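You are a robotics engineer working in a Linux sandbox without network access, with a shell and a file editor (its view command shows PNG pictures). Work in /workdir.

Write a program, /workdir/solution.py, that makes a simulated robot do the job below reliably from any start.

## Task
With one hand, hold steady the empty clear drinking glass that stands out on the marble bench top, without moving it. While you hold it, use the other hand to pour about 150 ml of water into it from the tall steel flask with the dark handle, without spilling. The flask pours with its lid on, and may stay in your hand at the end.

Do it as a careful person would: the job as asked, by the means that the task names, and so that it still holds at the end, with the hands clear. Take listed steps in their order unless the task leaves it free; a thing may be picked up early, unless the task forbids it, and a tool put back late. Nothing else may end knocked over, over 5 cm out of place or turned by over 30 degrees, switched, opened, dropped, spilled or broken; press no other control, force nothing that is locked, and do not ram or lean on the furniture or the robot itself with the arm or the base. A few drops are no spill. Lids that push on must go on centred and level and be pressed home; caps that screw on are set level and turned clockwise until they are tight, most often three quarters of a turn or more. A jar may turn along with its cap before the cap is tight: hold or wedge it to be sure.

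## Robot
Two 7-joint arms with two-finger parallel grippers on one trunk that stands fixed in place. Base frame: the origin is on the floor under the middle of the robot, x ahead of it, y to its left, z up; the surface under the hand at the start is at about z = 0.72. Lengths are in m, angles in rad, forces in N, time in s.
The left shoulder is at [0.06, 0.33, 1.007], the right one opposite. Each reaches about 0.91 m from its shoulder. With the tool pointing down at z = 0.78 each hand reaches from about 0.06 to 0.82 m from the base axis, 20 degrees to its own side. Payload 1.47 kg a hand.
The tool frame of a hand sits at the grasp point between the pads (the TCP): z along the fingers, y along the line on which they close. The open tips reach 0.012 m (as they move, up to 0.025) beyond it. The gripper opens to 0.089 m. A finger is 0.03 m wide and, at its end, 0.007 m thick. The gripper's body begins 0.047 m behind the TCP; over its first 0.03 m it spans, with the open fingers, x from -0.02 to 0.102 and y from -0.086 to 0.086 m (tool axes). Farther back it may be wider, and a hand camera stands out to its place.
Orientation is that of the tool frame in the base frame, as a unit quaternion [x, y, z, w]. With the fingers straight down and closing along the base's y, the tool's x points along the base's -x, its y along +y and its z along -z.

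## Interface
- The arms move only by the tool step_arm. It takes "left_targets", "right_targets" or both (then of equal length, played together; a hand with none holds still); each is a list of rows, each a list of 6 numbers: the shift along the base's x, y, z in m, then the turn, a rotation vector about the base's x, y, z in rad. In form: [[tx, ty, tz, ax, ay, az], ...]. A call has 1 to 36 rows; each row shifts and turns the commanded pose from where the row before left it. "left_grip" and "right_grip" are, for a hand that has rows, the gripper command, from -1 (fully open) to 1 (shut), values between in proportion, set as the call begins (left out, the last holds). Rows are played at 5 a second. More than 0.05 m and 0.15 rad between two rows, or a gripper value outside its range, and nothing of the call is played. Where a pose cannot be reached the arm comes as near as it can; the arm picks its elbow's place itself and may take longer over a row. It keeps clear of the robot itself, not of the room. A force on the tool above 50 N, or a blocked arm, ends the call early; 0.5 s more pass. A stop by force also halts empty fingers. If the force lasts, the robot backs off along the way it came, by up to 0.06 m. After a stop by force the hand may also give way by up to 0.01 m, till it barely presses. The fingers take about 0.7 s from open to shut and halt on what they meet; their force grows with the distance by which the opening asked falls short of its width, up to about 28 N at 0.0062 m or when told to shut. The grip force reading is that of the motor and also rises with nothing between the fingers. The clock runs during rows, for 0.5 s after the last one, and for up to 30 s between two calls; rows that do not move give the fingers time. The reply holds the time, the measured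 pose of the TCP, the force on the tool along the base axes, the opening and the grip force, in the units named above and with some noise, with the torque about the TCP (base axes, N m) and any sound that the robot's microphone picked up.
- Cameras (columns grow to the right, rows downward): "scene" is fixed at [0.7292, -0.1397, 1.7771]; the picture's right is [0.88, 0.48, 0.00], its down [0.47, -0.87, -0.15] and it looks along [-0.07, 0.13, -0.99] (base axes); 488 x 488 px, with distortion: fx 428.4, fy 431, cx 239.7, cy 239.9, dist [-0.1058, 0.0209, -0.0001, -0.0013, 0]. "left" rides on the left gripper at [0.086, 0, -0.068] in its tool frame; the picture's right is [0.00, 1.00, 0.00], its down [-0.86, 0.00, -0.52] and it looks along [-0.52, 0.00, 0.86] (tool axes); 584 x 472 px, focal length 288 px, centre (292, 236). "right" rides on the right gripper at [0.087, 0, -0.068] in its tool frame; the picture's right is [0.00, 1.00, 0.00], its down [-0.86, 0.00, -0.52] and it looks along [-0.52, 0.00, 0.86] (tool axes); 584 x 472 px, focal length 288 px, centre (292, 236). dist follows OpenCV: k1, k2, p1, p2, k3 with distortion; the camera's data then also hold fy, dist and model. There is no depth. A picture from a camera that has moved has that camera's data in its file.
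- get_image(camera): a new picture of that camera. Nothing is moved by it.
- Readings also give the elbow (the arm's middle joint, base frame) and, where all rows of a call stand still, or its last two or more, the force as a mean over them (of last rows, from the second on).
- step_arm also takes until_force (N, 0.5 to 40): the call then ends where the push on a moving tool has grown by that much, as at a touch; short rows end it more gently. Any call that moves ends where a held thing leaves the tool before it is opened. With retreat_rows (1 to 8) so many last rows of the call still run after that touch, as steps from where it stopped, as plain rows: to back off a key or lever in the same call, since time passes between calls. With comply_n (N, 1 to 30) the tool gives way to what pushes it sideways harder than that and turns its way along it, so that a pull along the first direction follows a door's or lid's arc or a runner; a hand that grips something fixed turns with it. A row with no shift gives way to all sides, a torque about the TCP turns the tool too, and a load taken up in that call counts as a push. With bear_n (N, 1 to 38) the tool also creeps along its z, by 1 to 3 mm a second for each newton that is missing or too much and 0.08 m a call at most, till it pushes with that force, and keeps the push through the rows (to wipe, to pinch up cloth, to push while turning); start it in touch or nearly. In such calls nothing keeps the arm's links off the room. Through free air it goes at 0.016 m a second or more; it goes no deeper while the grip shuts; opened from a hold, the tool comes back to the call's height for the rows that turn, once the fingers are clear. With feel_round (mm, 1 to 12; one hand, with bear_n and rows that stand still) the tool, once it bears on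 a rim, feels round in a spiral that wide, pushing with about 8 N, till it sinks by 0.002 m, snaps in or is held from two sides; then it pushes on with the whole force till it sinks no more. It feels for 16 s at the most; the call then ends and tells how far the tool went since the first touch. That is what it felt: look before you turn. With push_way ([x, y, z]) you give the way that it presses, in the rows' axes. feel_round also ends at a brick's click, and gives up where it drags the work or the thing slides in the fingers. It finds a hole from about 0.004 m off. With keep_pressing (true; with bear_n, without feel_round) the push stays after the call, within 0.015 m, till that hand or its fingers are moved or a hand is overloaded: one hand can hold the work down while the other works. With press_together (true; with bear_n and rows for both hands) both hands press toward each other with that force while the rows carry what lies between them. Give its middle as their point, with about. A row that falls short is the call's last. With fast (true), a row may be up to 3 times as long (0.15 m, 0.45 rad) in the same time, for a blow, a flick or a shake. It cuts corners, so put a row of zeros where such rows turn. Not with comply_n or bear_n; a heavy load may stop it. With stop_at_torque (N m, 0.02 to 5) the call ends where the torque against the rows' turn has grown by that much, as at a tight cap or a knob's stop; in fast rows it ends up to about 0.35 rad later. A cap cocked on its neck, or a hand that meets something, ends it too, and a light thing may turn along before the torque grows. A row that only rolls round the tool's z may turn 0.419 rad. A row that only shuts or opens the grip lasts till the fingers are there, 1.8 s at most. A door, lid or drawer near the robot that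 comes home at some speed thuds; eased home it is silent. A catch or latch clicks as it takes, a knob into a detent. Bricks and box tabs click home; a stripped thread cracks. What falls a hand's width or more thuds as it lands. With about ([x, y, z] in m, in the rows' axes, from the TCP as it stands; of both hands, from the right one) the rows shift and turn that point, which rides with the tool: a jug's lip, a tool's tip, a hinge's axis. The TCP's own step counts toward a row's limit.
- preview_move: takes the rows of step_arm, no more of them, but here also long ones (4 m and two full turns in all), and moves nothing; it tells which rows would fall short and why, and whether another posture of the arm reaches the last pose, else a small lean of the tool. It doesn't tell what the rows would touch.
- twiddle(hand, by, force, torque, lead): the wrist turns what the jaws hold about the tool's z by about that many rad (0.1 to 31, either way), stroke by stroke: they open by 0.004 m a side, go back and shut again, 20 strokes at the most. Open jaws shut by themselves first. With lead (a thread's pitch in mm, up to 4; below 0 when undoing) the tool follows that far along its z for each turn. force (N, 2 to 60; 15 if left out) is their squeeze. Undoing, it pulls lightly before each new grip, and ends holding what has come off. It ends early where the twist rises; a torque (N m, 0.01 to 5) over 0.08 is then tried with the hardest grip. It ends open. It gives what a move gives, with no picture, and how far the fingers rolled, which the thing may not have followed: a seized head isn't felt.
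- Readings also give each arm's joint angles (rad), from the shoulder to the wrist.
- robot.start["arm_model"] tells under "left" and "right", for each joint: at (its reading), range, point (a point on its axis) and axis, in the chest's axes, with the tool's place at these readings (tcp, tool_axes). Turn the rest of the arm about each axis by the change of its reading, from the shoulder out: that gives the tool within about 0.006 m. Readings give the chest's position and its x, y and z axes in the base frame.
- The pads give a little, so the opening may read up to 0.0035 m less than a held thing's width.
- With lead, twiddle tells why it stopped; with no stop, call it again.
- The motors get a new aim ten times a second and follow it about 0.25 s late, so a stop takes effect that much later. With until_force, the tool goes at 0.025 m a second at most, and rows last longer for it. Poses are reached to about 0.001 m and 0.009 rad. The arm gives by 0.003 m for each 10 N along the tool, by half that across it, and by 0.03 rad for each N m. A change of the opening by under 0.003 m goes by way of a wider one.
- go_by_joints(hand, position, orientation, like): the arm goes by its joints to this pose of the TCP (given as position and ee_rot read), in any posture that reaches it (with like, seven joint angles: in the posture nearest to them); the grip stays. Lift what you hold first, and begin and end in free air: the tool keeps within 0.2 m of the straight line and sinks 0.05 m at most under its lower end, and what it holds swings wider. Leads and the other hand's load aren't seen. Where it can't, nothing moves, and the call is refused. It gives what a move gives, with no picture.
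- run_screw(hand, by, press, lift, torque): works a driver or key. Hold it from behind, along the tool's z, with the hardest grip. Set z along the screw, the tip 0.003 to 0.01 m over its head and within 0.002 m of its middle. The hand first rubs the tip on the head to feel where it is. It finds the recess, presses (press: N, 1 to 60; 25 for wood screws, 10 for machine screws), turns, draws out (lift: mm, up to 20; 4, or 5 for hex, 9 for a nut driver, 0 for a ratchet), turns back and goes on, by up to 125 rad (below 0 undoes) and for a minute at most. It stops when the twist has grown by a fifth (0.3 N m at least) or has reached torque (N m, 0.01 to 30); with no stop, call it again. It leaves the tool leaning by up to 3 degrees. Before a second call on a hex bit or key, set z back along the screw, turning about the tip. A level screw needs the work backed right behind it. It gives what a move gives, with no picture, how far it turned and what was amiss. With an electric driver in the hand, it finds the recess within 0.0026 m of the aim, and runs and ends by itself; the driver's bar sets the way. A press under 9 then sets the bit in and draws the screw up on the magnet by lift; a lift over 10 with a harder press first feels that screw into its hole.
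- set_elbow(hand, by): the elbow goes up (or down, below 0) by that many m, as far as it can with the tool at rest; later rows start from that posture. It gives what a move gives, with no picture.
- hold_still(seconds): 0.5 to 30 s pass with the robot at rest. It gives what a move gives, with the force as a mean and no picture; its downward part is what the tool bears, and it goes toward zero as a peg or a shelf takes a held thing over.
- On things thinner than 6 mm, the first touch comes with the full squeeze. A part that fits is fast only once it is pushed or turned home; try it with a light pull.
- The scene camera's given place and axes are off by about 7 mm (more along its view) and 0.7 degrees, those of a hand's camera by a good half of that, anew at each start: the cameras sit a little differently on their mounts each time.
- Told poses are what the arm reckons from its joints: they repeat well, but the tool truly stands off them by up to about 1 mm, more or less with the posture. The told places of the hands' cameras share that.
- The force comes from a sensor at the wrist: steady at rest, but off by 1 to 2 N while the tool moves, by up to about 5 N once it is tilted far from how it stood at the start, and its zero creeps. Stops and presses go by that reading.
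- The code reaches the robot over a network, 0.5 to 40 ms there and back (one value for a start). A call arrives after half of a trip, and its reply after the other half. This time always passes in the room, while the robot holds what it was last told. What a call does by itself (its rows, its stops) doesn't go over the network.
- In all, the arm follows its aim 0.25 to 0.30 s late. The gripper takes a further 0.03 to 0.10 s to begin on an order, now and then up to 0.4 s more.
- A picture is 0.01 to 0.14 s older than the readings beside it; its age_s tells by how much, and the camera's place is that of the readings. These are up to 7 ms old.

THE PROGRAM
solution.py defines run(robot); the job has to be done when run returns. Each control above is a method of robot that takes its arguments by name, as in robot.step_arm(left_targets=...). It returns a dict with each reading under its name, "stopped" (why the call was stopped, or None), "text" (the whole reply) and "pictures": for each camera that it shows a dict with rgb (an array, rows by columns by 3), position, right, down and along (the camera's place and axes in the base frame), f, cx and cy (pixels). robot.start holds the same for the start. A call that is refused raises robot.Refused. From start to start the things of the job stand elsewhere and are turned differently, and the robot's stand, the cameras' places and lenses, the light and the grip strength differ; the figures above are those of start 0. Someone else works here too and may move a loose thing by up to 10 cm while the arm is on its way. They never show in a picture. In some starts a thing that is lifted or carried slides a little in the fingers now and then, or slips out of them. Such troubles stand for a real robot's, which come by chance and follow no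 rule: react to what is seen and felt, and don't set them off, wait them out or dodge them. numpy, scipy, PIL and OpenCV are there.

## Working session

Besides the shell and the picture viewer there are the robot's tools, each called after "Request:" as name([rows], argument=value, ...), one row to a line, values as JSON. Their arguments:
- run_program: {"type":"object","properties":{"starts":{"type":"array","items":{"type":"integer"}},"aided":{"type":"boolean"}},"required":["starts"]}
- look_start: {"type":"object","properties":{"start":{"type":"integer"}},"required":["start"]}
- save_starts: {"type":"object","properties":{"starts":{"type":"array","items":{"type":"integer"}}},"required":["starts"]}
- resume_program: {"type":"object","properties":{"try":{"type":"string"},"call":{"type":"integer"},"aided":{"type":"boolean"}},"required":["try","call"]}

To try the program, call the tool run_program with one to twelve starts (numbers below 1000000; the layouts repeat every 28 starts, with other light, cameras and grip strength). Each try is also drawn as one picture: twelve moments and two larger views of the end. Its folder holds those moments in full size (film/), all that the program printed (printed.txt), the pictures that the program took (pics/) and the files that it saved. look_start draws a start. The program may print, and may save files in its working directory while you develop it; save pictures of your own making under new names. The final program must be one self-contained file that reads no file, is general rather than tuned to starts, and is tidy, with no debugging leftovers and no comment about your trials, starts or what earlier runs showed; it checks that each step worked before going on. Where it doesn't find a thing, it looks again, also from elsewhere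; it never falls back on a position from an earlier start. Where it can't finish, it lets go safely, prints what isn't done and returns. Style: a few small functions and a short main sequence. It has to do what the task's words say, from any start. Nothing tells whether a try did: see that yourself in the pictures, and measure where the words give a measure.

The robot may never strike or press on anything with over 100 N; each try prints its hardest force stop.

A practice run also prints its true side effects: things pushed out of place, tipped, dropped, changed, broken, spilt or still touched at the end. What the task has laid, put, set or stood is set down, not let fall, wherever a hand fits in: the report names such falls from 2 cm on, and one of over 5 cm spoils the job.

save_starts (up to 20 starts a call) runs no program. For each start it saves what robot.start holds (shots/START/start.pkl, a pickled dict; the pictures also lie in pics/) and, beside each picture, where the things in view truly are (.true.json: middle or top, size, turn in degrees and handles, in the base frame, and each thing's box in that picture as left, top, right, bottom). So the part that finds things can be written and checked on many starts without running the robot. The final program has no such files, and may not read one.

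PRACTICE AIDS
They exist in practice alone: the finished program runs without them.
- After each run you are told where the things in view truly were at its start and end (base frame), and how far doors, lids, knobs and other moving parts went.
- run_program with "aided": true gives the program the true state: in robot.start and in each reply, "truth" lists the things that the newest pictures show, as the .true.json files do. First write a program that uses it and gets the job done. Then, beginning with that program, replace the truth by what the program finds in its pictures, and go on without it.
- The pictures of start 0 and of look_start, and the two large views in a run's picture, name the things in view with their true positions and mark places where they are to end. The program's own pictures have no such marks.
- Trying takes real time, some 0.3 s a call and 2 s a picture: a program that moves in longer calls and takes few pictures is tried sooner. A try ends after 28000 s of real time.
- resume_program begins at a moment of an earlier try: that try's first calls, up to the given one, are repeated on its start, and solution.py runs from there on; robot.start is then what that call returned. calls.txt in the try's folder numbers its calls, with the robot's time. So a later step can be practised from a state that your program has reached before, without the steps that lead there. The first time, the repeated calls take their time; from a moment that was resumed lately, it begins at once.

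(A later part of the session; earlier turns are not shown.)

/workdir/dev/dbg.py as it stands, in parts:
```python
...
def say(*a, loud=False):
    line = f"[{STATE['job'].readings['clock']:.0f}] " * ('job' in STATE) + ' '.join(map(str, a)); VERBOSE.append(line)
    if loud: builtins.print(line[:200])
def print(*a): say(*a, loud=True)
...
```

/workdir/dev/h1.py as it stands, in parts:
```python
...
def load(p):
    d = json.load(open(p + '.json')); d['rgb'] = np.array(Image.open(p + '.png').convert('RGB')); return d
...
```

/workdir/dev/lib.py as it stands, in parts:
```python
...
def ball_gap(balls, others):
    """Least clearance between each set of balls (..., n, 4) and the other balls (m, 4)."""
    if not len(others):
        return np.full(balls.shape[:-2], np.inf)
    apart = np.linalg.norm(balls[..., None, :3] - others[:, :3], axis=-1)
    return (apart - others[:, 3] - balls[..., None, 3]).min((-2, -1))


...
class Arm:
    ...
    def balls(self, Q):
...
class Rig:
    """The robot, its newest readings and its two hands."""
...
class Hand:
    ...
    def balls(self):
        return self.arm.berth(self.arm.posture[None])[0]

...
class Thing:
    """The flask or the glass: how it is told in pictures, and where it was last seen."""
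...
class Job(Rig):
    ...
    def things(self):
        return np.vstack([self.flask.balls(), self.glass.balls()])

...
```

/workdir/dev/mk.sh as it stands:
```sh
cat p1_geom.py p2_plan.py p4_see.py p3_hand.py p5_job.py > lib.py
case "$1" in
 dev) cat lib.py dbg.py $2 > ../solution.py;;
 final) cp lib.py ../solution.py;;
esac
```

```bash
cd /workdir/dev; cat p5_job.py
```

```text
# ---------------------------------------------------------------- the job

WANTED, TOO_LITTLE = 150, 130  # ml
HANDLE_OPENING, GLASS_SQUEEZE = 0.034, 0.0623
MOST_SLIDE = 0.025  # held higher up than this, the tipped flask prises the fingers open
READY_TILT = 72 * DEG  # no water comes yet
ML_PER_DEGREE = 60  # what further tipping brings once the water runs
ATTEMPTS = 6

# How well a thing's outline has to match the picture at each stop of the approach.
FLASK_MATCHES = (0.8, 0.8, 0.8, 0.65)
EMPTY_GLASS_MATCHES, WET_GLASS_MATCHES = (None, 0.72, 0.55, 0.45), (None, 0.55, 0.5, 0.4)

# Balls that cover the flask wherever it may stand.
ANYWHERE = np.array([[x, y, 0.9, 0.09] for x in np.arange(0.5, 0.95, 0.1) for y in np.arange(-0.45, 0.3, 0.1)])


class Thing:
    """The flask or the glass: how it is told in pictures, and where it was last seen."""

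    SPANS = (0.045, 0.04, 0.018, 0.008)  # how far off it may be at each stop of the approach

    def __init__(self, name, shape, search, outline, turning, least_matches):
        self.name, self.shape, self.search, self.outline = name, shape, search, outline
        self.turning, self.least_matches = turning, least_matches
        self.pose, self.lost, self.misses = None, True, 0

    def balls(self):
        return self.shape[:0] if self.pose is None else placed_balls(self.pose, self.shape)

    def spot(self, view, within):
        """Search the whole bench; True if the thing is there, no farther than `within` from its last place."""
        pose, match = self.search(view)
        found = match > 0.8 and (self.pose is None or near(pose, self.pose, within, np.inf))
        if found:
            self.pose, self.lost = pose, False
        return found

    def confirm(self, view, stop):
        """Measure the thing from a stop of the approach; False if it isn't where it should be."""
        span = self.SPANS[stop]
        spans = [span, span, 0.002, 0, 0, self.turning * span]
        pose, match = locate(view, self.outline, self.pose, spans, pivot=np.array([0.05, 0, 0]))
        self.lost = match < self.least_matches[stop]
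        if self.lost:
            self.misses += 1
        else:
            self.pose = standing(*pose[:2, 3], yaw_of(pose), self.pose[2, 3])
        return not self.lost


class Hold:
    """The flask in a hand."""

    def __init__(self, hand, flask, grasp):
        self.hand, self.flask, self.home = hand, flask, flask.pose
        self.taken = self.grasp = grasp

    def move(self, flasks, **options):
        arrived = self.hand.move([flask @ self.grasp for flask in flasks], **options)
        self.flask.pose = self.hand.aim @ np.linalg.inv(self.grasp)
        return arrived

    def carry(self, flasks, **options):
        if not self.move(flasks, **options):
            raise Trouble("the flask was held up on its way")

    def measure(self):
        """Allow for a slide of the flask in the fingers; False after a long slide or with a loose grip."""
        slide, match = slide_of(self.hand.rig.view(self.hand.name), self.hand.pose(), self.taken)
        if abs(self.taken[2, 3] + slide - self.grasp[2, 3]) > 0.004:
            self.grasp = shifted(self.taken, slide * UP)
            self.flask.pose = self.hand.aim @ np.linalg.inv(self.grasp)
        play = self.hand.reading("width") - BAR_THICKNESS
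        prised = play > 0.0012 and tilt_of(self.flask.pose) > FIRST_TILT
        return slide < MOST_SLIDE and match > 0.5 and play > -0.003 and not prised

    def check(self):
        if not self.measure():
            raise Trouble("the flask has slipped in the fingers")

    def lower(self, depth):
        """Lower the flask till the bench is felt to bear a good part of it."""
        hanging, deepest = self.hand.grams(), shifted(self.flask.pose, -depth * UP)
        for _ in range(ATTEMPTS):
            if self.move([deepest], step=0.004, until_force=4):
                break
            self.move([shifted(self.flask.pose, -0.002 * UP)])
            if self.hand.grams() < hanging - 300:
                return
        raise Trouble("the flask did not touch the bench")


class Job(Rig):
    """The robot with what it knows and holds."""

    def __init__(self, robot):
        super().__init__(robot)
        self.flask = Thing("flask", FLASK_BALLS, search_flask, flask_outline, 7, FLASK_MATCHES)
        self.glass = Thing("glass", GLASS_BALLS, search_glass, glass_outline, 0, EMPTY_GLASS_MATCHES)
        self.tray, self.hold, self.poured = None, None, 0.0

    def things(self):
        return np.vstack([self.flask.balls(), self.glass.balls()])

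    def obstacles(self, hand, handled):
        """The other arm and the other thing."""
        return np.vstack([self.other(hand).balls(), (self.glass if handled is self.flask else self.flask).balls()])

    def obstacles_ahead(self, hand):
        """What a hand will have to avoid when it goes for the flask."""
        return np.vstack([self.other(hand).parked_balls, self.glass.balls()])

    def forget(self):
        """Have the things looked for, and all postures tried, anew."""
        for thing in (self.flask, self.glass):
            thing.lost, thing.misses = True, thing.misses + 1
        for arm in self.arms.values():
            arm.missed.clear()

    def survey(self, thing, camera="scene", within=np.inf):
        """Search a new picture for the thing, leaving out what the arms and the flask show."""
        view = self.view(camera)
        for arm in self.arms.values():
            view.ignore(arm.balls(arm.posture[None])[0])
        if thing is self.glass:
            view.ignore(self.flask.balls())
        return thing.spot(view, within)


def find(job, thing):
    """Look for a lost thing from above, then with the empty hands; after two misses another camera goes first."""
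    if not thing.lost:
        return
    hands = [hand for hand in (job.right, job.left) if not (job.hold and job.hold.hand is hand)]
    things = np.vstack([job.things(), ANYWHERE])
    for camera in np.roll(["scene", *(hand.name for hand in hands)], -(thing.misses // 2)).tolist():
        for hand in hands:
            hand.park(things)
        if (camera == "scene" or job.hands[camera].look_out(things)) and job.survey(thing, camera):
            return
    raise Trouble(f"the {thing.name} is not to be seen")


def close_in(job, hand, thing, grasp):
    """Go from high above a thing to the grasp, measuring it at each stop; if that fails, back out and return False."""
    stops = []
    for stop in (1, 2, 3):
        stops.append(hand.aim)
        poses = approach(thing.pose @ grasp)[stop:]
        ways = reach(hand.arm, hand.arm.way_on(), [hand.aim, *poses], job.obstacles(hand, thing), thing.balls())
        if not any(ways.ease > LEAST_EASE):
            break
        thing.lost = not hand.move(poses[:1], step=0.01, until_force=4)
        if thing.lost or not thing.confirm(job.view(hand.name), stop):
            break
    else:
        return True
    if not hand.move(stops[::-1]) and near(hand.pose(), thing.pose @ grasp, CLEAR, np.inf):
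        hand.leave(float(hand.reading("width")))
    return False


def choose_plan(job, stations):
    """A fetch if it is easy enough, else the easier of a fetch and a shift.

    A flask that seems just out of reach is planned for as if it stood nearer, to get a close look at it.
    """
    seen, glass = job.flask.pose, job.glass.pose
    things = {name: job.obstacles_ahead(hand) for name, hand in job.hands.items()}
    for flask in (seen, shifted(seen, -0.02 * unit(seen[:3, 3] * (1, 1, 0)))):
        fetch = plan_fetch(job.right.arm, flask, glass, stations, things["right"])
        shift = None if fetch and fetch.ease > FAIR_EASE else plan_shift(job.arms, flask, glass, stations, things, job.tray)
        if fetch or shift:
            return shift if shift and (not fetch or shift.ease > fetch.ease + 0.1) else fetch
    job.forget()
    raise Trouble("the flask's handle or the glass is out of reach")


def holds_up(onward, plan):
    """Whether a plan, made anew from the posture that the arm has taken, is not much harder than it was."""
    return onward is not None and onward.ease > max(LEAST_EASE, 0.35 * min(plan.ease, GOOD_EASE))


def plan_onward(job, plan, stations):
    arm, flask, things = job.arms[plan.hand], job.flask.pose, job.obstacles(job.hands[plan.hand], job.flask)
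    if isinstance(plan, Fetch):
        return plan_fetch(arm, flask, job.glass.pose, stations, things, arm.way_on())
    ways = plan_pickup(arm, flask, plan.grasp, things, arm.way_on())
    return best_of(plan_landings(arm, ways, lifting(flask)[-1], plan.grasp, plan.target, things))


def take_flask(job, hand, grasp):
    """Take the flask by its handle and lift it; False if it wasn't there."""
    hand.open_to(HANDLE_OPENING)
    if not close_in(job, hand, job.flask, grasp):
        return False
    if abs(hand.open_to(0) - BAR_THICKNESS) > 0.003:
        job.flask.lost = True
        hand.leave(HANDLE_OPENING)
        return False
    job.hold = Hold(hand, job.flask, grasp)
    job.hold.move(lifting(job.flask.pose), step=0.01, angle=0.04)
    return True


def set_down(job):
    """Lower the flask till its front edge touches, stand it up and leave it."""
    hold, flask = job.hold, job.flask
    hold.lower(0.1)
    hold.measure()
    rising = [tipped(flask.pose, -part * tilt_of(flask.pose), FRONT_EDGE) for part in (0.25, 0.5, 0.75, 1)]
    hold.move(rising, step=0.01, angle=0.04)
    if abs(tilt_of(flask.pose)) > 4 * DEG:
        raise Trouble("the flask did not come upright")
    job.hold, flask.pose = None, standing(*flask.pose[:2, 3], yaw_of(flask.pose))
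    hold.hand.leave(HANDLE_OPENING)


def stand_flask(job, plan):
    job.hold.measure()
    job.hold.carry(swung(job.flask.pose, lifting(plan.target)[-1], plan.sweep))
    set_down(job)


def fetch_flask(job):
    """Get the flask into the right hand, ready to pour; where its handle is badly placed, stand it anew first."""
    for _ in range(2 * ATTEMPTS):
        find(job, job.flask)
        find(job, job.glass)
        if job.tray is None:
            job.tray = job.glass.pose[:2, 3] + TRAY_MIDDLE
        stations = plan_stations(job.left.arm, job.glass.pose)
        plan = choose_plan(job, stations)
        hand = job.hands[plan.hand]
        job.other(hand).park(job.things())
        if hand.travel(plan.posture, job.things()) and job.flask.confirm(job.view(hand.name), 0):
            onward = plan_onward(job, plan, stations)
            if holds_up(onward, plan) and take_flask(job, hand, plan.grasp):
                if isinstance(plan, Fetch):
                    return
                stand_flask(job, onward)
    raise Trouble("the flask could not be fetched")


def pours_from_here(job, stations):
    arm, things = job.right.arm, job.obstacles(job.right, job.flask)
    return plan_pours(arm, arm.way_on(), job.flask.pose, job.hold.grasp, job.glass.pose, stations, things)


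def reach_glass(job, plan):
    """Bring the open left hand round the glass; False if it doesn't get there or would be in the flask's way."""
    left, station = job.left, plan.station
    left.open_to(FULL_OPENING)
    if not left.travel(station.posture, job.things()):
        return False
    ways = plan_hold(left.arm, job.glass.pose, station.grasp, job.flask.balls(), left.arm.way_on())
    stations = [station._replace(ease=ease, balls=balls) for ease, balls in zip(ways.ease, left.arm.berth(ways.last))]
    return holds_up(best_of(pours_from_here(job, stations)), plan) and close_in(job, left, job.glass, station.grasp)


def free_way(job, station):
    """A heading for the spout in which the flask can be tipped beside the left arm as it stands, or None."""
    stations = [station._replace(ease=1, balls=job.left.balls(), way=station.way + change * DEG)
                for change in (0, 15, -15, 30, -30)]
    for plan in sorted(pours_from_here(job, stations), key=lambda plan: -min(plan.ease, 0.4)):
        if job.right.can_follow([flask @ job.hold.grasp for flask in tipping(job.glass.pose, plan.station.way)]):
            return plan.station.way
    job.left.arm.missed.append(station.posture)
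    return None


def hold_glass(job):
    """Bring the flask beside the glass and take hold of the glass; returns the heading in which to pour."""
    glass = job.glass
    job.hold.check()
    job.survey(glass, within=0.15)
    for _ in range(ATTEMPTS):
        find(job, glass)
        plan = best_of(pours_from_here(job, plan_stations(job.left.arm, glass.pose)))
        if not plan:
            break
        job.hold.carry(swung(job.flask.pose, waiting(glass.pose, plan.station.way)))
        job.hold.check()
        if reach_glass(job, plan):
            job.left.parting = FULL_OPENING
            glass.lost = job.left.open_to(GLASS_SQUEEZE) < GLASS_SQUEEZE + 0.002
            way = free_way(job, plan.station) if not glass.lost and glass.confirm(job.view("left"), 3) else None
            if way is not None:
                return way
            job.left.leave(FULL_OPENING)
    raise Trouble("the glass could not be held")


def trickle(job, tip):
    """Tip the flask on by ever smaller steps, each when the level has come to rest, till the glass has enough."""
    gauge, totals = Gauge(job.view("left"), job.glass.pose, job.poured), [job.right.grams() + job.poured]

    def measure():
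        """Take the level that is seen, unless the flask's weight belies it; returns how much has come."""
        before, grams, seen = job.poured, job.right.grams(), gauge.millilitres(job.view("left"))
        weighed = np.median(totals) - grams
        job.poured = seen if abs(seen - weighed) < 65 else max(0, weighed)
        totals.append(grams + job.poured)
        return job.poured - before

    tilt, flowing = READY_TILT, False
    try:
        while job.poured < WANTED - 10 and tilt < LAST_TILT:
            job.hold.check()
            if not flowing:
                tilt += min((WANTED - job.poured) / ML_PER_DEGREE, 1.0 if job.poured else 1.5) * DEG
                tip(tilt)
            flowing = measure() > 5
    finally:
        job.glass.least_matches = WET_GLASS_MATCHES
        tip(READY_TILT)
        measure()
    if job.poured < TOO_LITTLE:
        raise Trouble("too little water came")


def pour(job, way):
    """Bring the spout over the glass, pour, and take the flask back."""
    def tip(tilt):
        job.hold.carry([pouring(job.glass.pose, way, tilt)], step=0.01, angle=0.04)

    job.hold.carry(swung(job.flask.pose, waiting(job.glass.pose, way)))
    try:
        for tilt in (FIRST_TILT, READY_TILT):
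            job.hold.check()
            tip(tilt)
        trickle(job, tip)
    finally:
        back = [pouring(job.glass.pose, way, tilt) for tilt in (READY_TILT, FIRST_TILT) if tilt < tilt_of(job.flask.pose)]
        job.hold.move(back + [waiting(job.glass.pose, way)], step=0.01, angle=0.05)


def fill_glass(job):
    pour(job, hold_glass(job))


def plan_rest(job):
    """A place for the held flask near where it was taken from; while water is wanting, one to fetch it from again."""
    hold, arm, glass = job.hold, job.hold.hand.arm, job.glass.pose
    things, ahead = job.obstacles(hold.hand, job.flask), job.obstacles_ahead(job.right)

    def landings():
        for target in (hold.home, *free_places(hold.home, job.tray)):
            yield from plan_landings(arm, arm.way_on(), job.flask.pose, hold.grasp, target, things)

    stations = plan_stations(job.left.arm, glass) if job.poured < TOO_LITTLE else []
    plan = stations and best_of(with_fetch(landings(), job.right.arm, glass, stations, ahead), FAIR_EASE)
    return plan or best_of(landings(), FAIR_EASE)


def let_go(job):
    """Leave the glass and stand the flask on the bench."""
    for hand in job.hands.values():
        if hand.parting:
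            hand.leave(hand.parting)
    hold = job.hold
    if hold and hold.hand.reading("width") < BAR_THICKNESS / 2:
        job.hold, job.flask.lost = None, True
        hold.hand.leave(HANDLE_OPENING)
    elif hold:
        plan = plan_rest(job)
        if plan:
            stand_flask(job, plan)
        elif near(job.flask.pose, hold.home, 0.1, np.inf):
            set_down(job)
        else:
            raise Trouble("there is no place for the flask, which stays in the hand")


def attempt(step, job):
    """Whether the step went through without trouble."""
    try:
        step(job)
    except Trouble as trouble:
        print(f"Trouble: {trouble}.")
        return False
    return True


def run(robot):
    job, patience, hands_clear = Job(robot), 12, True
    while job.poured < TOO_LITTLE and patience > 0 and hands_clear:
        if attempt(fetch_flask, job):
            attempt(fill_glass, job)
            patience -= 1
        else:
            patience -= 4
        hands_clear = any(attempt(let_go, job) for _ in range(3))
    if job.poured >= TOO_LITTLE:
        print(f"Poured about {job.poured:.0f} ml.")
    else:
        print(f"Not done: only about {job.poured:.0f} of the {WANTED} ml are poured.")
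    if not hands_clear:
        print("Not done: the hands are not both free and clear.")
```

```bash
cd /workdir/dev; cat p2_plan.py; cat ed.py
```

```text
# ---------------------------------------------------------------- planning

FRONT_EDGE, MIDDLE = np.array([-0.052, 0.0, 0.0]), np.array([0.0, 0.0, 0.15])
CARRY_TILT = 28 * DEG  # tipped this far, the flask hangs firmly in the fingers
FIRST_TILT, LAST_TILT = 55 * DEG, 92 * DEG  # the range of tilts with the spout over the glass
TRAVEL_Z = 1.14  # joint moves begin and end this high, over everything on the bench
TRAY_MIDDLE, TRAY_HALF = np.array([0.011, 0.007]), np.array([0.16, 0.125])  # the tray, reckoned from the glass on it
HANDY_YAW, HANDY_SPOT = -105 * DEG, np.array([0.58, -0.26])  # round here the flask is easy to fetch

Station = namedtuple("Station", "ease grasp posture balls way")  # the left hand's hold, and the heading of the spout
Fetch = namedtuple("Fetch", "ease hand grasp posture station")
Shift = namedtuple("Shift", "ease hand grasp posture target sweep")


def handle_grasp(side, height, pitch=0.0):
    """The tool in the flask's frame, coming from one side with a finger through the loop."""
    return backed(frame(tool_axes(side * 90 * DEG, pitch), [BAR_X, 0, height]), 0.013 + 0.08 * pitch ** 2)


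def glass_grasp(yaw):
    """The tool in the glass's frame; its camera hangs below it and sees the water from the side."""
    return backed(frame(tool_axes(yaw, 25 * DEG, camera_up=False), [0, 0, 0.093]), 0.010)


POUR_GRASP = handle_grasp(1, 0.19)
# Grasps for standing the flask anew, each with its ease; the steepest reaches farthest but holds by the tips.
SHIFT_GRASPS = [(hand, handle_grasp(side, 0.225, pitch * DEG), ease) for pitch, ease in ((0, 1), (20, 0.45), (15, 1))
                for hand, side in (("right", -1), ("right", 1), ("left", -1), ("left", 1))]


def approach(pose):
    """The way to a grasp: high up, a far look, a near look, the grasp itself."""
    far = shifted(backed(pose, 0.14), 0.06 * UP)
    return [shifted(far, (TRAVEL_Z - far[2, 3]) * UP), far, backed(pose, 0.075), pose]


def lifting(flask):
    """Poses of the flask as it is leant on its front edge and then raised."""
    leaning = [tipped(flask, tilt, FRONT_EDGE) for tilt in np.linspace(0, CARRY_TILT, 5)]
    return leaning + [shifted(leaning[-1], 0.06 * UP)]


def pouring(glass, way, tilt):
    """Pose of the flask with its spout just over the glass and pointing along the heading `way`."""
    R = turn(UP * (way + np.pi)) @ turn([0, -tilt, 0])
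    height = GLASS_HEIGHT + 0.021 + 0.1 * max(0, 72 * DEG - tilt)
    return frame(R, glass[:3, 3] + height * UP - 0.009 * heading(way) - R @ SPOUT)


def waiting(glass, way):
    """Pose of the flask beside the glass, before and after pouring."""
    return shifted(pouring(glass, way, 40 * DEG), 0.05 * UP - 0.11 * heading(way))


def tipping(glass, way):
    return [waiting(glass, way), pouring(glass, way, FIRST_TILT), pouring(glass, way, LAST_TILT)]


def swung(A, B, sweep=None):
    """Poses of the flask from A to B, turning by `sweep` about the vertical and never leaning sideways."""
    sweep = wrapped(yaw_of(B) - yaw_of(A)) if sweep is None else sweep
    tilt = tilt_of(B) - tilt_of(A)
    a, b = placed(A, MIDDLE), placed(B, MIDDLE)
    poses = []
    for part in np.linspace(0, 1, int(max(np.linalg.norm(b - a) / 0.05, abs(sweep) / 0.17, abs(tilt) / 0.17)) + 2):
        R = turn(UP * sweep * part) @ A[:3, :3] @ turn([0, -tilt * part, 0])
        poses.append(frame(R, a + (b - a) * part - R @ MIDDLE))
    return poses


def carry(arm, ways, flasks, grasp, things, ease=1.0):
    """Arm.follow for a hand that takes the flask through these poses."""
    if not len(ways.ease):
        return ways
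    balls = np.array([placed_balls(flask, FLASK_BALLS) for flask in flasks])
    stretch = max(np.linalg.norm((placed(flask, MIDDLE) - arm.points[0])[:2]) for flask in flasks)
    ease = min(ease, ball_gap(balls, things).min() / 0.02, (box_gap(balls, ROOM[1:]).min() + 0.01) / 0.05,
               max(0.45, (0.9 - stretch) / 0.05))
    return arm.follow(ways, [flask @ grasp for flask in flasks], things, balls, ease)


def reach(arm, ways, poses, things, handled):
    """Arm.follow for an empty hand near a thing that stands still."""
    return arm.follow(ways, densify(poses, step=0.06), things, repeat(handled))


def best_of(plans, enough=GOOD_EASE):
    """The first plan that is easy enough, else the easiest, else None."""
    best = None
    for plan in plans:
        if best is None or plan.ease > best.ease:
            best = plan
            if best.ease >= enough:
                break
    return best


def plan_hold(left, glass, grasp, things=(), ways=None):
    """Ways from high above the glass to the grasp on it."""
    poses = approach(glass @ grasp)
    return reach(left, ways or left.ways_at(poses[0]), poses, things, placed_balls(glass, GLASS_BALLS))


def plan_stations(left, glass):
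    """Stations at the glass, in the order of preference."""
    holds, stations = {yaw: plan_hold(left, glass, glass_grasp(yaw * DEG)) for yaw in range(-60, 16, 15)}, []
    for way, yaw in ((90, -15), (105, -15), (75, -30), (90, -30), (105, 0), (90, 0), (75, -15), (120, 0),
                     (60, -45), (105, 15), (75, -45), (60, -30), (120, 15), (45, -60)):
        ways = holds[yaw]
        if len(ways.ease):
            balls = left.berth(ways.last)
            elbow_out = balls[:, 2:6, 1].mean(1)
            k = left.handiest(ways.first, ways.ease.clip(0, GOOD_EASE) + 1.5 * (elbow_out - elbow_out.max()))
            stations.append(Station(ways.ease[k], glass_grasp(yaw * DEG), ways.first[k], balls[k], way * DEG))
    return sorted(stations, key=lambda station: -min(station.ease, GOOD_EASE))


def plan_pickup(arm, flask, grasp, things, ways=None, ease=1.0):
    """Ways from high above the handle to the lifted flask."""
    poses = approach(flask @ grasp)
    ways = reach(arm, ways or arm.ways_at(poses[0]), poses, things, placed_balls(flask, FLASK_BALLS))
    return carry(arm, ways, lifting(flask), grasp, things, ease)


def plan_pours(right, ways, flask, grasp, glass, stations, things):
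    """Plans for taking the lifted flask to each station and tipping it there."""
    for station in stations if len(ways.ease) else ():
        beside = carry(right, ways, swung(flask, waiting(glass, station.way)), grasp, things)
        poured = carry(right, beside, densify(tipping(glass, station.way)), grasp, station.balls, station.ease)
        if len(poured.ease):
            k = right.handiest(poured.first, poured.ease)
            yield Fetch(poured.ease[k], "right", grasp, poured.first[k], station)


def plan_fetch(right, flask, glass, stations, things, ways=None):
    ways = plan_pickup(right, flask, POUR_GRASP, things, ways)
    return best_of(plan_pours(right, ways, lifting(flask)[-1], POUR_GRASP, glass, stations, things))


def free_places(flask, tray):
    """Poses in which the flask could be stood on the bench, clear of the tray; the nearest first."""
    spots = [(x, y) for x in (0.42, 0.5, 0.58, 0.66, 0.74) for y in (-0.12, -0.2, -0.28, -0.36, -0.44)
             if np.linalg.norm((np.abs((x, y) - tray) - TRAY_HALF).clip(0)) > BODY_RADIUS + 0.025]
    places = [standing(x, y, yaw * DEG) for x, y in spots for yaw in range(-180, 180, 15)]
    return sorted(places, key=lambda place: abs(wrapped(yaw_of(place) - yaw_of(flask)))
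                  + 2 * np.linalg.norm(place[:3, 3] - flask[:3, 3]))


def plan_landings(arm, ways, flask, grasp, target, things):
    """Plans for standing the lifted flask at the target and leaving it."""
    sinking, least = lifting(target)[::-1], wrapped(yaw_of(target) - yaw_of(flask))
    for sweep in (least, least - np.copysign(2 * np.pi, least)):
        if abs(sweep) < 220 * DEG:
            landed = carry(arm, ways, swung(flask, sinking[0], sweep) + sinking[1:], grasp, things)
            gone = reach(arm, landed, approach(target @ grasp)[::-1], things, placed_balls(target, FLASK_BALLS))
            if len(gone.ease):
                k = arm.handiest(gone.first, gone.ease)
                yield Shift(gone.ease[k], arm.name, grasp, gone.first[k], target, sweep)


def with_fetch(shifts, right, glass, stations, things):
    """Those of the shifts after which the flask can be fetched, each rated no easier than that fetch."""
    best = 0
    for shift in filter(None, shifts):
        fetch = shift.ease > best and plan_fetch(right, shift.target, glass, stations[:8], things)
        if fetch:
            best = max(best, min(shift.ease, fetch.ease))
            yield shift._replace(ease=min(shift.ease, fetch.ease))


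def plan_shift(arms, flask, glass, stations, things, tray):
    """A shift after which the right hand can fetch the flask, or failing that one that helps toward it."""
    pickups = [(arms[hand], grasp, plan_pickup(arms[hand], flask, grasp, things[hand], ease=ease))
               for hand, grasp, ease in SHIFT_GRASPS]

    def shift_to(target):
        return best_of(shift for arm, grasp, ways in pickups if len(ways.ease)
                       for shift in plan_landings(arm, ways, lifting(flask)[-1], grasp, target, things[arm.name]))

    def away(pose):
        return abs(wrapped(yaw_of(pose) - HANDY_YAW)) + 4 * np.linalg.norm(pose[:2, 3] - HANDY_SPOT)

    places = free_places(flask, tray)
    handy = [place for place in places if abs(wrapped(yaw_of(place) - HANDY_YAW)) < 95 * DEG]
    better = sorted((place for place in places if away(place) < away(flask) - 0.3), key=away)
    return (best_of(with_fetch(map(shift_to, handy), arms["right"], glass, stations, things["right"]), enough=0.55)
            or next((shift for shift in map(shift_to, better) if shift and shift.ease > 0.15), None))
def sub(path, *pairs):
    s = open(path).read()
    for a, b in pairs:
        assert s.count(a) == 1, (path, a, s.count(a))
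        s = s.replace(a, b)
    open(path, 'w').write(s)
```

```bash
cd /workdir/dev; cat > legs.py <<'EOF'


# ---------------- log of joint legs
_call0 = Rig.call
LEGS = []
class Done(BaseException): pass
def call(self, control, **k):
    if control == 'go_by_joints':
        hand = self.hands[k['hand']]; q0 = hand.arm.posture.copy(); t0 = self.readings['clock']
    r = _call0(self, control, **k)
    if control == 'go_by_joints':
        q1 = hand.arm.posture; like = np.array(k['like'])
        line = np.linspace(q0, q1, 60); th = self.things()
        gaps = ball_gap(hand.arm.balls(line), th) if len(th) else np.array([9.])
        odd = [l[:300] for l in self.readings['text'].split('\n') if not l.startswith(('left_', 'right_', 'clock', 'chest', 'truth'))]
        say('leg', k['hand'], f"{self.readings['clock']:.1f}", 'q0', q0.round(2), 'like', like.round(2), 'q1', q1.round(2), f'gap {gaps.min():.3f}', 'pos', np.round(k['position'], 3), odd)
        LEGS.append((k['hand'], q0, like, q1, th))
        pickle.dump(LEGS, open('legs.pkl', 'wb'))
    return r
Rig.call = call
_confirm = Thing.confirm
def confirm(self, view, stop):
    r = _confirm(self, view, stop)
    raise Done
Thing.confirm = confirm
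_run2 = run
def run(robot):
    try: _run2(robot)
    except Done: pass
EOF
sh mk.sh dev legs.py
```

```text
(no output)
```

Request:
run_program(starts=[1032])

```text
start 1032: the program ran to its end; ended at 22 s after 9 calls; force stops 0; side effects: none; picture: runs/035_start1032/film.png
truly, at the start (base frame, m): drinking glass middle [0.67, 0.031, 0.79], turned -90.0 degrees; steel flask middle [0.644, -0.332, 0.866], turned -74.0 degrees; flask lid middle [0.64, -0.317, 1.012], turned -74.0 degrees
truly, at the end (base frame, m): drinking glass middle [0.67, 0.031, 0.79], turned -90.0 degrees; steel flask middle [0.638, -0.337, 0.866], turned -79.0 degrees; flask lid middle [0.636, -0.322, 1.012], turned -79.0 degrees
```

```bash
cd /workdir; cat runs/035_start1032/verbose.txt; cat runs/035_start1032/calls.txt
```

```text
[0] corr [array([-1.621, -3.949, -1.572]), array([ 1.134,  6.422, -1.544])]
[3] leg right 2.7 q0 [ 1.08 -0.52 -0.4   2.02 -0.2   1.61 -2.43] like [ 0.2  -0.6  -0.5   2.05 -0.26  1.58 -2.37] q1 [ 0.21 -0.6  -0.5   2.05 -0.26  1.58 -2.37] gap 9.000 pos [ 0.349 -0.498  1.127] []
[3] travel right True off 0.01
[5] leg left 5.1 q0 [ 0.83 -0.4  -0.21  2.04 -0.08  1.5  -2.51] like [ 0.   -0.45 -0.5   2.03 -0.21  1.52 -2.37] q1 [ 0.01 -0.45 -0.51  2.03 -0.21  1.52 -2.37] gap 9.000 pos [0.347 0.551 1.1  ] []
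[5] travel left True off 0.01
[5] spot flask True (0.640,-0.313,0.720,y-74,t0.0)
[5] spot glass True (0.667,0.039,0.724,y-0,t0.0)
[5] plan Fetch right 0.84 way 105 0s
[15] leg right 14.6 q0 [ 0.21 -0.6  -0.5   2.05 -0.26  1.58 -2.37] like [-1.53  0.22  1.06  1.96 -0.26  0.33 -1.58] q1 [-1.5   0.22  1.02  1.96 -0.23  0.32 -1.6 ] gap 0.122 pos [ 0.625 -0.645  1.066] []
[16] leg right 16.0 q0 [-1.5   0.22  1.02  1.96 -0.23  0.32 -1.6 ] like [-2.08  0.34  1.52  2.13 -0.17  0.16 -1.38] q1 [-2.08  0.35  1.52  2.13 -0.2   0.16 -1.36] gap 0.157 pos [ 0.577 -0.672  1.065] []
[17] leg right 17.3 q0 [-2.08  0.35  1.52  2.13 -0.2   0.16 -1.36] like [-2.17  0.83  1.74  2.47 -0.21 -0.11 -1.09] q1 [-2.17  0.83  1.74  2.47 -0.24 -0.1  -1.07] gap 0.111 pos [ 0.572 -0.538  1.057] []
[22] leg right 21.5 q0 [-2.17  0.83  1.74  2.47 -0.24 -0.1  -1.07] like [-2.23  1.21  1.91  2.74 -0.21 -0.32 -0.88] q1 [-0.28 -0.51 -0.23  2.57  1.96  0.83 -2.28] gap 0.090 pos [ 0.519 -0.451  1.14 ] []
[22] elbow right off 2.18 -> 2.18 goal [-2.23  1.21  1.91  2.74 -0.21 -0.32 -0.88] was [-0.28 -0.51 -0.23  2.57  1.96  0.83 -2.28] elbows [[-0.037, -0.314, 1.288], [-0.037, -0.314, 1.288], [-0.065, -0.572, 1.127]] tool moved [-0.  0.  0.]
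[22] travel right True off 2.18
[22] confirm flask 0 True (0.633,-0.322,0.720,y-78,t0.0) m1.141 2.7 s go_by_joints
2 5.1 s go_by_joints
3 5.1 s get_image
4 9.8 s get_image
5 14.6 s go_by_joints
6 16.0 s go_by_joints
7 17.3 s go_by_joints
8 21.5 s go_by_joints
9 21.5 s get_image
```

View /workdir/runs/035_start1032/film.png

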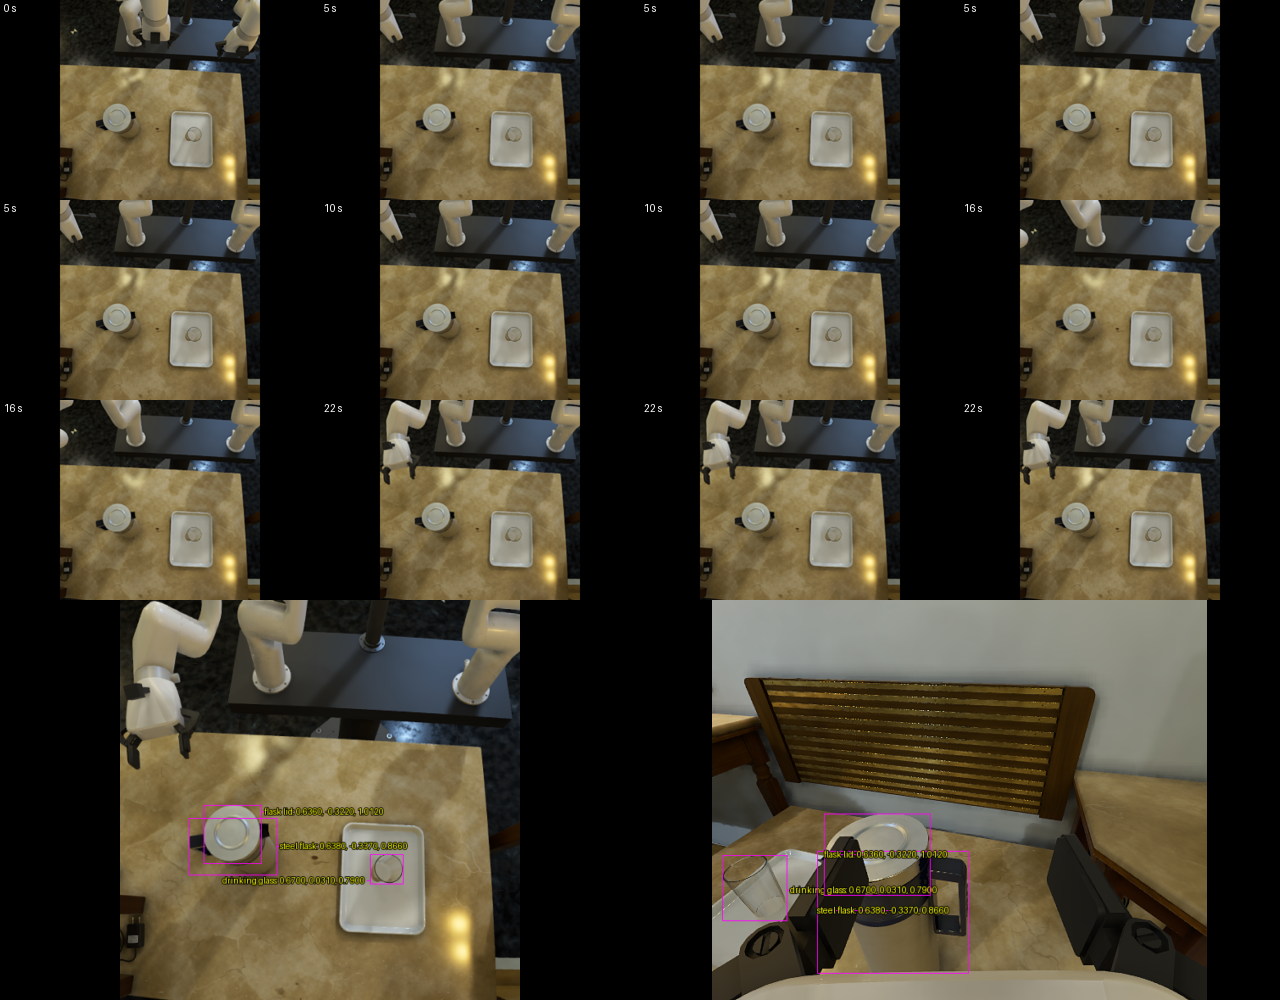

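```bash
cd /workdir; grep -H "\] elbow" runs/*/verbose.txt | awk '{ if ($5+0 > 0.5) print }' | sed 's/elbows.*//' | cut -c1-220; echo; grep -h "\] travel" runs/0[23]*/verbose.txt | wc -l;  grep -h "\] travel" runs/0[23]*/verbose.txt | awk '{print $4, ($6>0.25)?"far":"near"}' | sort | uniq -c; python3 - <<'EOF'
import pickle,glob,numpy as np
f=sorted(glob.glob('/workdir/shots/*/start.pkl'))[0]
s=pickle.load(open(f,'rb'))
for h in ('left','right'):
    print(h, s['arm_model'][h]['range'])
EOF
```

```text
runs/020_start57/verbose.txt:[80] elbow right off 0.58 -> 0.04 goal [ 1.46 -1.43 -1.35  1.96  0.12  1.01 -1.4 ] was [ 1.41 -0.91 -1.58  1.91  0.7   1.22 -1.8 ] 
runs/021_start69/verbose.txt:[23] elbow right off 2.68 -> 2.68 goal [ 2.01  0.4  -1.21  2.23  1.85 -1.32 -0.8 ] was [-0.5  -1.11  1.06  2.59 -0.83  0.75  1.79] 
runs/021_start71/verbose.txt:[25] elbow right off 2.10 -> 2.10 goal [-1.91  1.31  1.88  2.67 -0.22 -0.15 -0.95] was [-0.2  -0.41 -0.12  2.52  1.88  1.03 -2.21] 
runs/021_start71/verbose.txt:[34] elbow right off 1.15 -> 1.15 goal [-1.9   1.3   1.79  2.63 -0.65 -0.15 -0.6 ] was [-1.73  0.3   1.3   2.38 -1.34 -1.06  0.55] 
runs/021_start73/verbose.txt:[20] elbow right off 1.34 -> 1.34 goal [-0.39  0.16 -0.09  2.29 -0.94 -1.13  0.56] was [ 0.7   0.63 -1.43  2.2  -0.77 -1.52  0.99] 
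runs/021_start75/verbose.txt:[25] elbow right off 0.53 -> 0.04 goal [ 0.93 -1.53 -0.92  2.76 -1.83  0.7   0.92] was [ 0.55 -1.06 -0.81  2.71 -1.83  0.17  1.16] 
runs/021_start77/verbose.txt:[24] elbow right off 2.02 -> 2.02 goal [-1.06  0.03  0.23  2.45 -1.18 -1.27  0.61] was [ 0.96 -1.25 -1.27  2.27 -2.86 -0.11  1.72] 
runs/021_start77/verbose.txt:[31] elbow right off 1.04 -> 1.04 goal [ 0.97 -1.18 -1.38  2.61 -0.67 -0.28 -0.52] was [ 1.   -1.31 -1.14  2.64  0.37 -0.27 -1.44] 
runs/022_start81/verbose.txt:[89] elbow right off 2.49 -> 2.49 goal [-1.89 -1.45  1.4   0.87 -0.06  1.93  1.34] was [ 0.6   1.02  0.61  0.77 -1.91  2.57  1.78] 
runs/022_start81/verbose.txt:[165] elbow left off 1.98 -> 1.98 goal [-0.33 -1.17  0.43  2.38  0.83  0.9  -0.46] was [ 1.35 -0.58 -0.2   1.91  2.24 -1.08 -2.21] 
runs/022_start82/verbose.txt:[22] elbow right off 2.10 -> 2.10 goal [-0.71  0.21  0.14  2.2  -1.15 -1.19  0.64] was [ 1.38 -1.23 -1.39  2.03 -2.8  -0.14  1.61] 
runs/022_start82/verbose.txt:[38] elbow right off 1.76 -> 1.76 goal [-1.92  1.42  1.83  2.34 -0.04  0.24 -1.23] was [-0.78 -0.07  0.14  2.21  1.72  1.36 -2.16] 
runs/022_start82/verbose.txt:[49] elbow right off 1.37 -> 1.37 goal [-2.06  1.32  1.79  2.58 -0.54 -0.12 -0.71] was [-2.05  1.3   2.06  2.54  0.83 -0.11 -1.84] 
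runs/022_start82/verbose.txt:[185] elbow right off 2.49 -> 2.49 goal [-1.83  0.2   2.05  2.62  0.27 -1.01 -0.33] was [-1.19 -1.    1.13  2.46  2.76  0.6  -1.93] 
runs/022_start82/verbose.txt:[259] elbow left off 1.98 -> 1.98 goal [-0.33 -1.17  0.43  2.38  0.83  0.9  -0.46] was [ 1.35 -0.57 -0.2   1.91  2.25 -1.08 -2.22] 
runs/022_start84/verbose.txt:[22] elbow right off 2.92 -> 2.92 goal [ 1.47  0.11 -0.56  2.36  1.34 -1.31 -0.65] was [-0.48 -0.89  0.92  2.54 -1.53  0.41  2.26] 
runs/022_start84/verbose.txt:[35] elbow left off 1.93 -> 1.93 goal [-0.26 -1.15  0.42  2.39  0.76  0.86 -0.41] was [ 1.35 -0.58 -0.2   1.92  2.24 -1.08 -2.21] 
runs/022_start84/verbose.txt:[62] elbow right off 0.90 -> 0.05 goal [-1.16 -0.92  1.53  2.45  0.92 -0.47  0.15] was [-1.17 -1.19  1.3   2.56  0.06 -0.35  1.05] 
runs/022_start85/verbose.txt:[31] elbow left off 1.98 -> 1.98 goal [-0.34 -1.18  0.43  2.38  0.84  0.91 -0.46] was [ 1.35 -0.58 -0.2   1.91  2.24 -1.08 -2.22] 
runs/022_start85/verbose.txt:[176] elbow left off 1.99 -> 1.99 goal [ 0.14 -1.03  0.26  2.43  0.28  0.67 -0.06] was [ 1.75 -0.65 -0.36  1.94  2.01 -1.26 -2.05] 
runs/024_start81/verbose.txt:[25] elbow left off 1.93 -> 1.93 goal [-0.27 -1.15  0.42  2.39  0.77  0.86 -0.41] was [ 1.34 -0.57 -0.19  1.92  2.24 -1.07 -2.21] 
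runs/024_start81/verbose.txt:[53] elbow left off 1.96 -> 1.96 goal [ 0.09 -1.04  0.29  2.43  0.35  0.69 -0.11] was [ 1.75 -0.65 -0.36  1.95  2.   -1.27 -2.05] 
runs/024_start81/verbose.txt:[69] elbow right off 1.77 -> 1.77 goal [-0.45 -0.69  1.04  2.87  0.98 -0.72 -0.12] was [-0.78 -1.28  1.09  2.58  2.75  0.03 -1.74] 
runs/024_start81/verbose.txt:[80] elbow left off 2.38 -> 2.38 goal [ 0.52 -0.98  0.05  2.43 -0.25  0.67  0.33] was [ 1.75 -0.65 -0.36  1.94  2.01 -1.27 -2.05] 
runs/024_start81/verbose.txt:[146] elbow right off 2.16 -> 2.16 goal [ 1.39 -0.34 -0.61  2.76  1.05 -1.4  -0.67] was [-0.77 -1.27  1.08  2.58  2.79  0.03 -1.78] 
runs/024_start81/verbose.txt:[158] elbow left off 1.55 -> 1.55 goal [-1.64 -1.67  0.18  2.31  1.67  2.09 -0.77] was [-0.09 -1.09  0.36  2.41  0.57  0.76 -0.27] 
runs/024_start81/verbose.txt:[172] elbow right off 1.21 -> 1.21 goal [ 2.67  0.72 -2.1   2.89  0.95 -0.7  -0.09] was [ 1.76 -0.5  -0.93  2.74  0.99 -1.56 -0.8 ] 
runs/024_start81/verbose.txt:[185] elbow left off 1.90 -> 1.90 goal [ 1.   -1.   -0.19  2.39 -0.76  0.86  0.7 ] was [-0.55 -0.74  0.39  1.89 -2.36 -1.01  2.6 ] 
runs/024_start81/verbose.txt:[219] elbow left off 2.07 -> 2.07 goal [ 1.4  -1.08 -0.31  2.35 -1.07  1.12  0.9 ] was [-0.4  -0.7   0.37  1.87 -2.49 -0.95  2.71] 
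runs/024_start81/verbose.txt:[1052] elbow right off 1.75 -> 1.75 goal [-2.03  0.3   2.78  2.77  1.06 -1.32 -0.62] was [-0.77 -1.27  1.07  2.58  2.81  0.04 -1.81] 
runs/024_start84/verbose.txt:[20] elbow right off 3.08 -> 3.08 goal [ 1.4  -0.05 -0.65  2.53  1.14 -1.3  -0.6 ] was [-0.06 -0.64  0.46  2.61 -1.93  0.65  2.34] 
runs/024_start84/verbose.txt:[33] elbow left off 1.98 -> 1.98 goal [-0.33 -1.17  0.43  2.38  0.83  0.9  -0.46] was [ 1.35 -0.57 -0.2   1.91  2.24 -1.08 -2.22] 
runs/024_start84/verbose.txt:[115] elbow left off 1.96 -> 1.96 goal [ 0.11 -1.03  0.27  2.43  0.31  0.68 -0.09] was [ 1.74 -0.65 -0.36  1.95  2.01 -1.26 -2.05] 
runs/024_start88/verbose.txt:[26] elbow left off 1.93 -> 1.93 goal [-0.27 -1.15  0.42  2.39  0.76  0.86 -0.41] was [ 1.33 -0.57 -0.19  1.91  2.25 -1.07 -2.22] 
runs/024_start88/verbose.txt:[54] elbow left off 1.96 -> 1.96 goal [ 0.09 -1.04  0.28  2.43  0.35  0.69 -0.11] was [ 1.75 -0.64 -0.36  1.94  2.01 -1.27 -2.05] 
runs/024_start88/verbose.txt:[84] elbow left off 2.38 -> 2.38 goal [ 0.52 -0.98  0.04  2.43 -0.25  0.67  0.33] was [ 1.75 -0.64 -0.37  1.94  2.01 -1.26 -2.05] 
runs/024_start88/verbose.txt:[118] elbow left off 3.20 -> 3.20 goal [-1.67 -1.67  0.17  2.31  1.68  2.12 -0.77] was [ 1.35 -0.58 -0.2   1.91  2.24 -1.08 -2.21] 
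runs/024_start88/verbose.txt:[149] elbow left off 1.88 -> 1.88 goal [ 0.93 -0.99 -0.16  2.39 -0.7   0.82  0.66] was [-0.61 -0.76  0.4   1.9  -2.29 -1.05  2.54] 
runs/024_start88/verbose.txt:[182] elbow left off 2.10 -> 2.10 goal [ 1.43 -1.09 -0.32  2.34 -1.09  1.15  0.91] was [-0.42 -0.71  0.37  1.87 -2.48 -0.96  2.7 ] 
runs/024_start90/verbose.txt:[36] elbow left off 1.93 -> 1.93 goal [-0.27 -1.15  0.42  2.39  0.77  0.86 -0.42] was [ 1.34 -0.57 -0.19  1.91  2.25 -1.07 -2.22] 
runs/024_start90/verbose.txt:[52] elbow right off 2.27 -> 2.27 goal [ 1.51 -0.33 -0.71  2.73  1.03 -1.4  -0.68] was [-0.76 -1.25  1.07  2.55  2.86  0.05 -1.88] 
runs/024_start90/verbose.txt:[63] elbow left off 1.96 -> 1.96 goal [ 0.09 -1.04  0.28  2.43  0.35  0.69 -0.11] was [ 1.75 -0.64 -0.37  1.94  2.01 -1.27 -2.05] 
runs/024_start90/verbose.txt:[138] elbow right off 2.50 -> 2.50 goal [-1.77 -1.13  1.96  0.96 -0.54  2.34  1.62] was [ 0.73  0.93  0.44  0.82 -1.48  2.85  2.03] 
runs/024_start95/verbose.txt:[27] elbow left off 1.93 -> 1.93 goal [-0.27 -1.15  0.42  2.39  0.77  0.86 -0.41] was [ 1.34 -0.57 -0.19  1.91  2.25 -1.08 -2.22] 
runs/024_start95/verbose.txt:[101] elbow right off 1.01 -> 1.01 goal [ 1.25  1.43 -1.71  1.04 -0.15  2.02  1.36] was [ 1.04  0.93 -0.7   0.97 -0.87  2.28  1.8 ] 
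runs/028_start81/verbose.txt:[28] elbow right off 2.14 -> 2.14 goal [-0.27 -1.14  0.17  2.44  0.71  0.93 -0.62] was [ 1.46 -0.86 -0.3   2.    2.15 -1.21 -2.34] 
runs/028_start81/verbose.txt:[120] elbow right off 0.56 -> 0.07 goal [ 1.23  1.16 -1.17  0.88 -0.56  2.01  1.59] was [ 1.06  0.99 -0.61  0.83 -0.97  2.18  1.74] 
runs/028_start81/verbose.txt:[196] elbow left off 1.94 -> 1.94 goal [-0.27 -1.15  0.42  2.39  0.77  0.86 -0.42] was [ 1.35 -0.57 -0.2   1.91  2.24 -1.08 -2.21] 
runs/028_start85/verbose.txt:[78] elbow right off 0.58 -> 0.04 goal [ 1.46 -1.42 -1.35  1.96  0.13  1.01 -1.4 ] was [ 1.4  -0.91 -1.58  1.92  0.71  1.21 -1.8 ] 
runs/028_start85/verbose.txt:[146] elbow left off 1.94 -> 1.94 goal [-0.27 -1.15  0.42  2.39  0.77  0.86 -0.42] was [ 1.35 -0.57 -0.2   1.91  2.24 -1.08 -2.22] 
runs/028_start85/verbose.txt:[268] elbow right off 0.57 -> 0.02 goal [ 1.47 -1.41 -1.36  1.95  0.15  1.01 -1.42] was [ 1.42 -0.9  -1.59  1.91  0.72  1.21 -1.81] 
runs/028_start87/verbose.txt:[31] elbow right off 2.13 -> 2.13 goal [-0.25 -1.14  0.17  2.44  0.7   0.92 -0.61] was [ 1.47 -0.86 -0.3   1.99  2.16 -1.21 -2.34] 
runs/028_start87/verbose.txt:[107] elbow left off 1.94 -> 1.94 goal [-0.28 -1.15  0.42  2.39  0.78  0.86 -0.42] was [ 1.33 -0.57 -0.19  1.9   2.26 -1.07 -2.23] 
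runs/028_start88/verbose.txt:[18] elbow right off 2.13 -> 2.13 goal [-0.25 -1.14  0.17  2.44  0.7   0.92 -0.61] was [ 1.47 -0.86 -0.3   2.    2.15 -1.21 -2.34] 
runs/028_start90/verbose.txt:[31] elbow right off 2.13 -> 2.13 goal [-0.25 -1.14  0.17  2.44  0.7   0.92 -0.61] was [ 1.46 -0.85 -0.3   1.99  2.16 -1.21 -2.34] 
runs/028_start90/verbose.txt:[158] elbow left off 1.93 -> 1.93 goal [-0.26 -1.15  0.42  2.39  0.76  0.86 -0.41] was [ 1.34 -0.57 -0.19  1.91  2.24 -1.08 -2.21] 
runs/028_start96/verbose.txt:[66] elbow left off 0.52 -> 0.01 goal [ 1.29  1.53 -1.94  1.6   2.57  1.12 -0.99] was [ 1.35  1.02 -1.5   1.52  2.25  0.78 -1.35] 
runs/029_start208/verbose.txt:[131] elbow right off 1.67 -> 1.67 goal [-1.88  1.48  1.79  1.73  0.1   1.44 -1.36] was [-1.05  0.4   0.12  1.61  1.2   2.15 -2.11] 
runs/030_start264/verbose.txt:[59] elbow right off 2.12 -> 2.12 goal [-0.25 -1.14  0.17  2.44  0.7   0.92 -0.61] was [ 1.45 -0.85 -0.3   2.    2.16 -1.2  -2.34] 
runs/031_start81/verbose.txt:[149] elbow left off 1.95 -> 1.95 goal [-0.28 -1.15  0.42  2.39  0.78  0.86 -0.42] was [ 1.36 -0.57 -0.2   1.91  2.23 -1.08 -2.2 ] 
runs/031_start92/verbose.txt:[23] elbow right off 2.13 -> 2.13 goal [-0.26 -1.14  0.17  2.44  0.7   0.92 -0.61] was [ 1.47 -0.86 -0.3   2.    2.15 -1.21 -2.34] 
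runs/031_start93/verbose.txt:[36] elbow right off 2.13 -> 2.13 goal [-0.25 -1.14  0.16  2.44  0.69  0.92 -0.61] was [ 1.47 -0.86 -0.3   2.    2.15 -1.22 -2.34] 
runs/031_start93/verbose.txt:[176] elbow left off 1.95 -> 1.95 goal [-0.28 -1.15  0.42  2.38  0.78  0.86 -0.42] was [ 1.34 -0.57 -0.2   1.9   2.25 -1.08 -2.22] 
runs/031_start97/verbose.txt:[30] elbow right off 2.13 -> 2.13 goal [-0.25 -1.14  0.16  2.44  0.69  0.92 -0.61] was [ 1.47 -0.86 -0.3   1.99  2.16 -1.21 -2.34] 
runs/031_start97/verbose.txt:[102] elbow left off 1.98 -> 1.98 goal [-0.33 -1.17  0.43  2.38  0.83  0.9  -0.46] was [ 1.35 -0.57 -0.2   1.91  2.24 -1.08 -2.22] 
runs/031_start98/verbose.txt:[34] elbow right off 2.13 -> 2.13 goal [-0.26 -1.14  0.17  2.44  0.7   0.92 -0.61] was [ 1.46 -0.86 -0.3   2.    2.15 -1.21 -2.34] 
runs/031_start98/verbose.txt:[291] elbow right off 0.51 -> 0.01 goal [ 1.41 -1.38 -1.36  2.01  0.19  0.98 -1.44] was [ 1.35 -0.93 -1.53  1.97  0.7   1.17 -1.8 ] 
runs/031_start99/verbose.txt:[20] elbow right off 2.11 -> 2.11 goal [-1.58  1.21  1.81  2.5  -0.09 -0.3  -1.05] was [ 0.04 -0.22 -0.17  2.34  2.02  0.91 -2.3 ] 
runs/031_start99/verbose.txt:[30] elbow right off 2.13 -> 2.13 goal [-0.26 -1.14  0.17  2.44  0.7   0.92 -0.61] was [ 1.46 -0.86 -0.3   2.    2.15 -1.21 -2.34] 
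runs/031_start99/verbose.txt:[118] elbow left off 1.98 -> 1.98 goal [-0.33 -1.17  0.43  2.38  0.83  0.9  -0.46] was [ 1.35 -0.58 -0.2   1.91  2.24 -1.08 -2.21] 
runs/035_start1032/verbose.txt:[22] elbow right off 2.18 -> 2.18 goal [-2.23  1.21  1.91  2.74 -0.21 -0.32 -0.88] was [-0.28 -0.51 -0.23  2.57  1.96  0.83 -2.28] 

710
     64 True far
    646 True near
left [[-3.05433, 3.05433], [-2.02458, 2.05949], [-3.05433, 3.05433], [-0.05236, 3.15905], [-3.05433, 3.05433], [-1.65806, 3.10669], [-3.05433, 3.05433]]
right [[-3.05433, 3.05433], [-2.02458, 2.05949], [-3.05433, 3.05433], [-0.05236, 3.15905], [-3.05433, 3.05433], [-1.65806, 3.10669], [-3.05433, 3.05433]]
```

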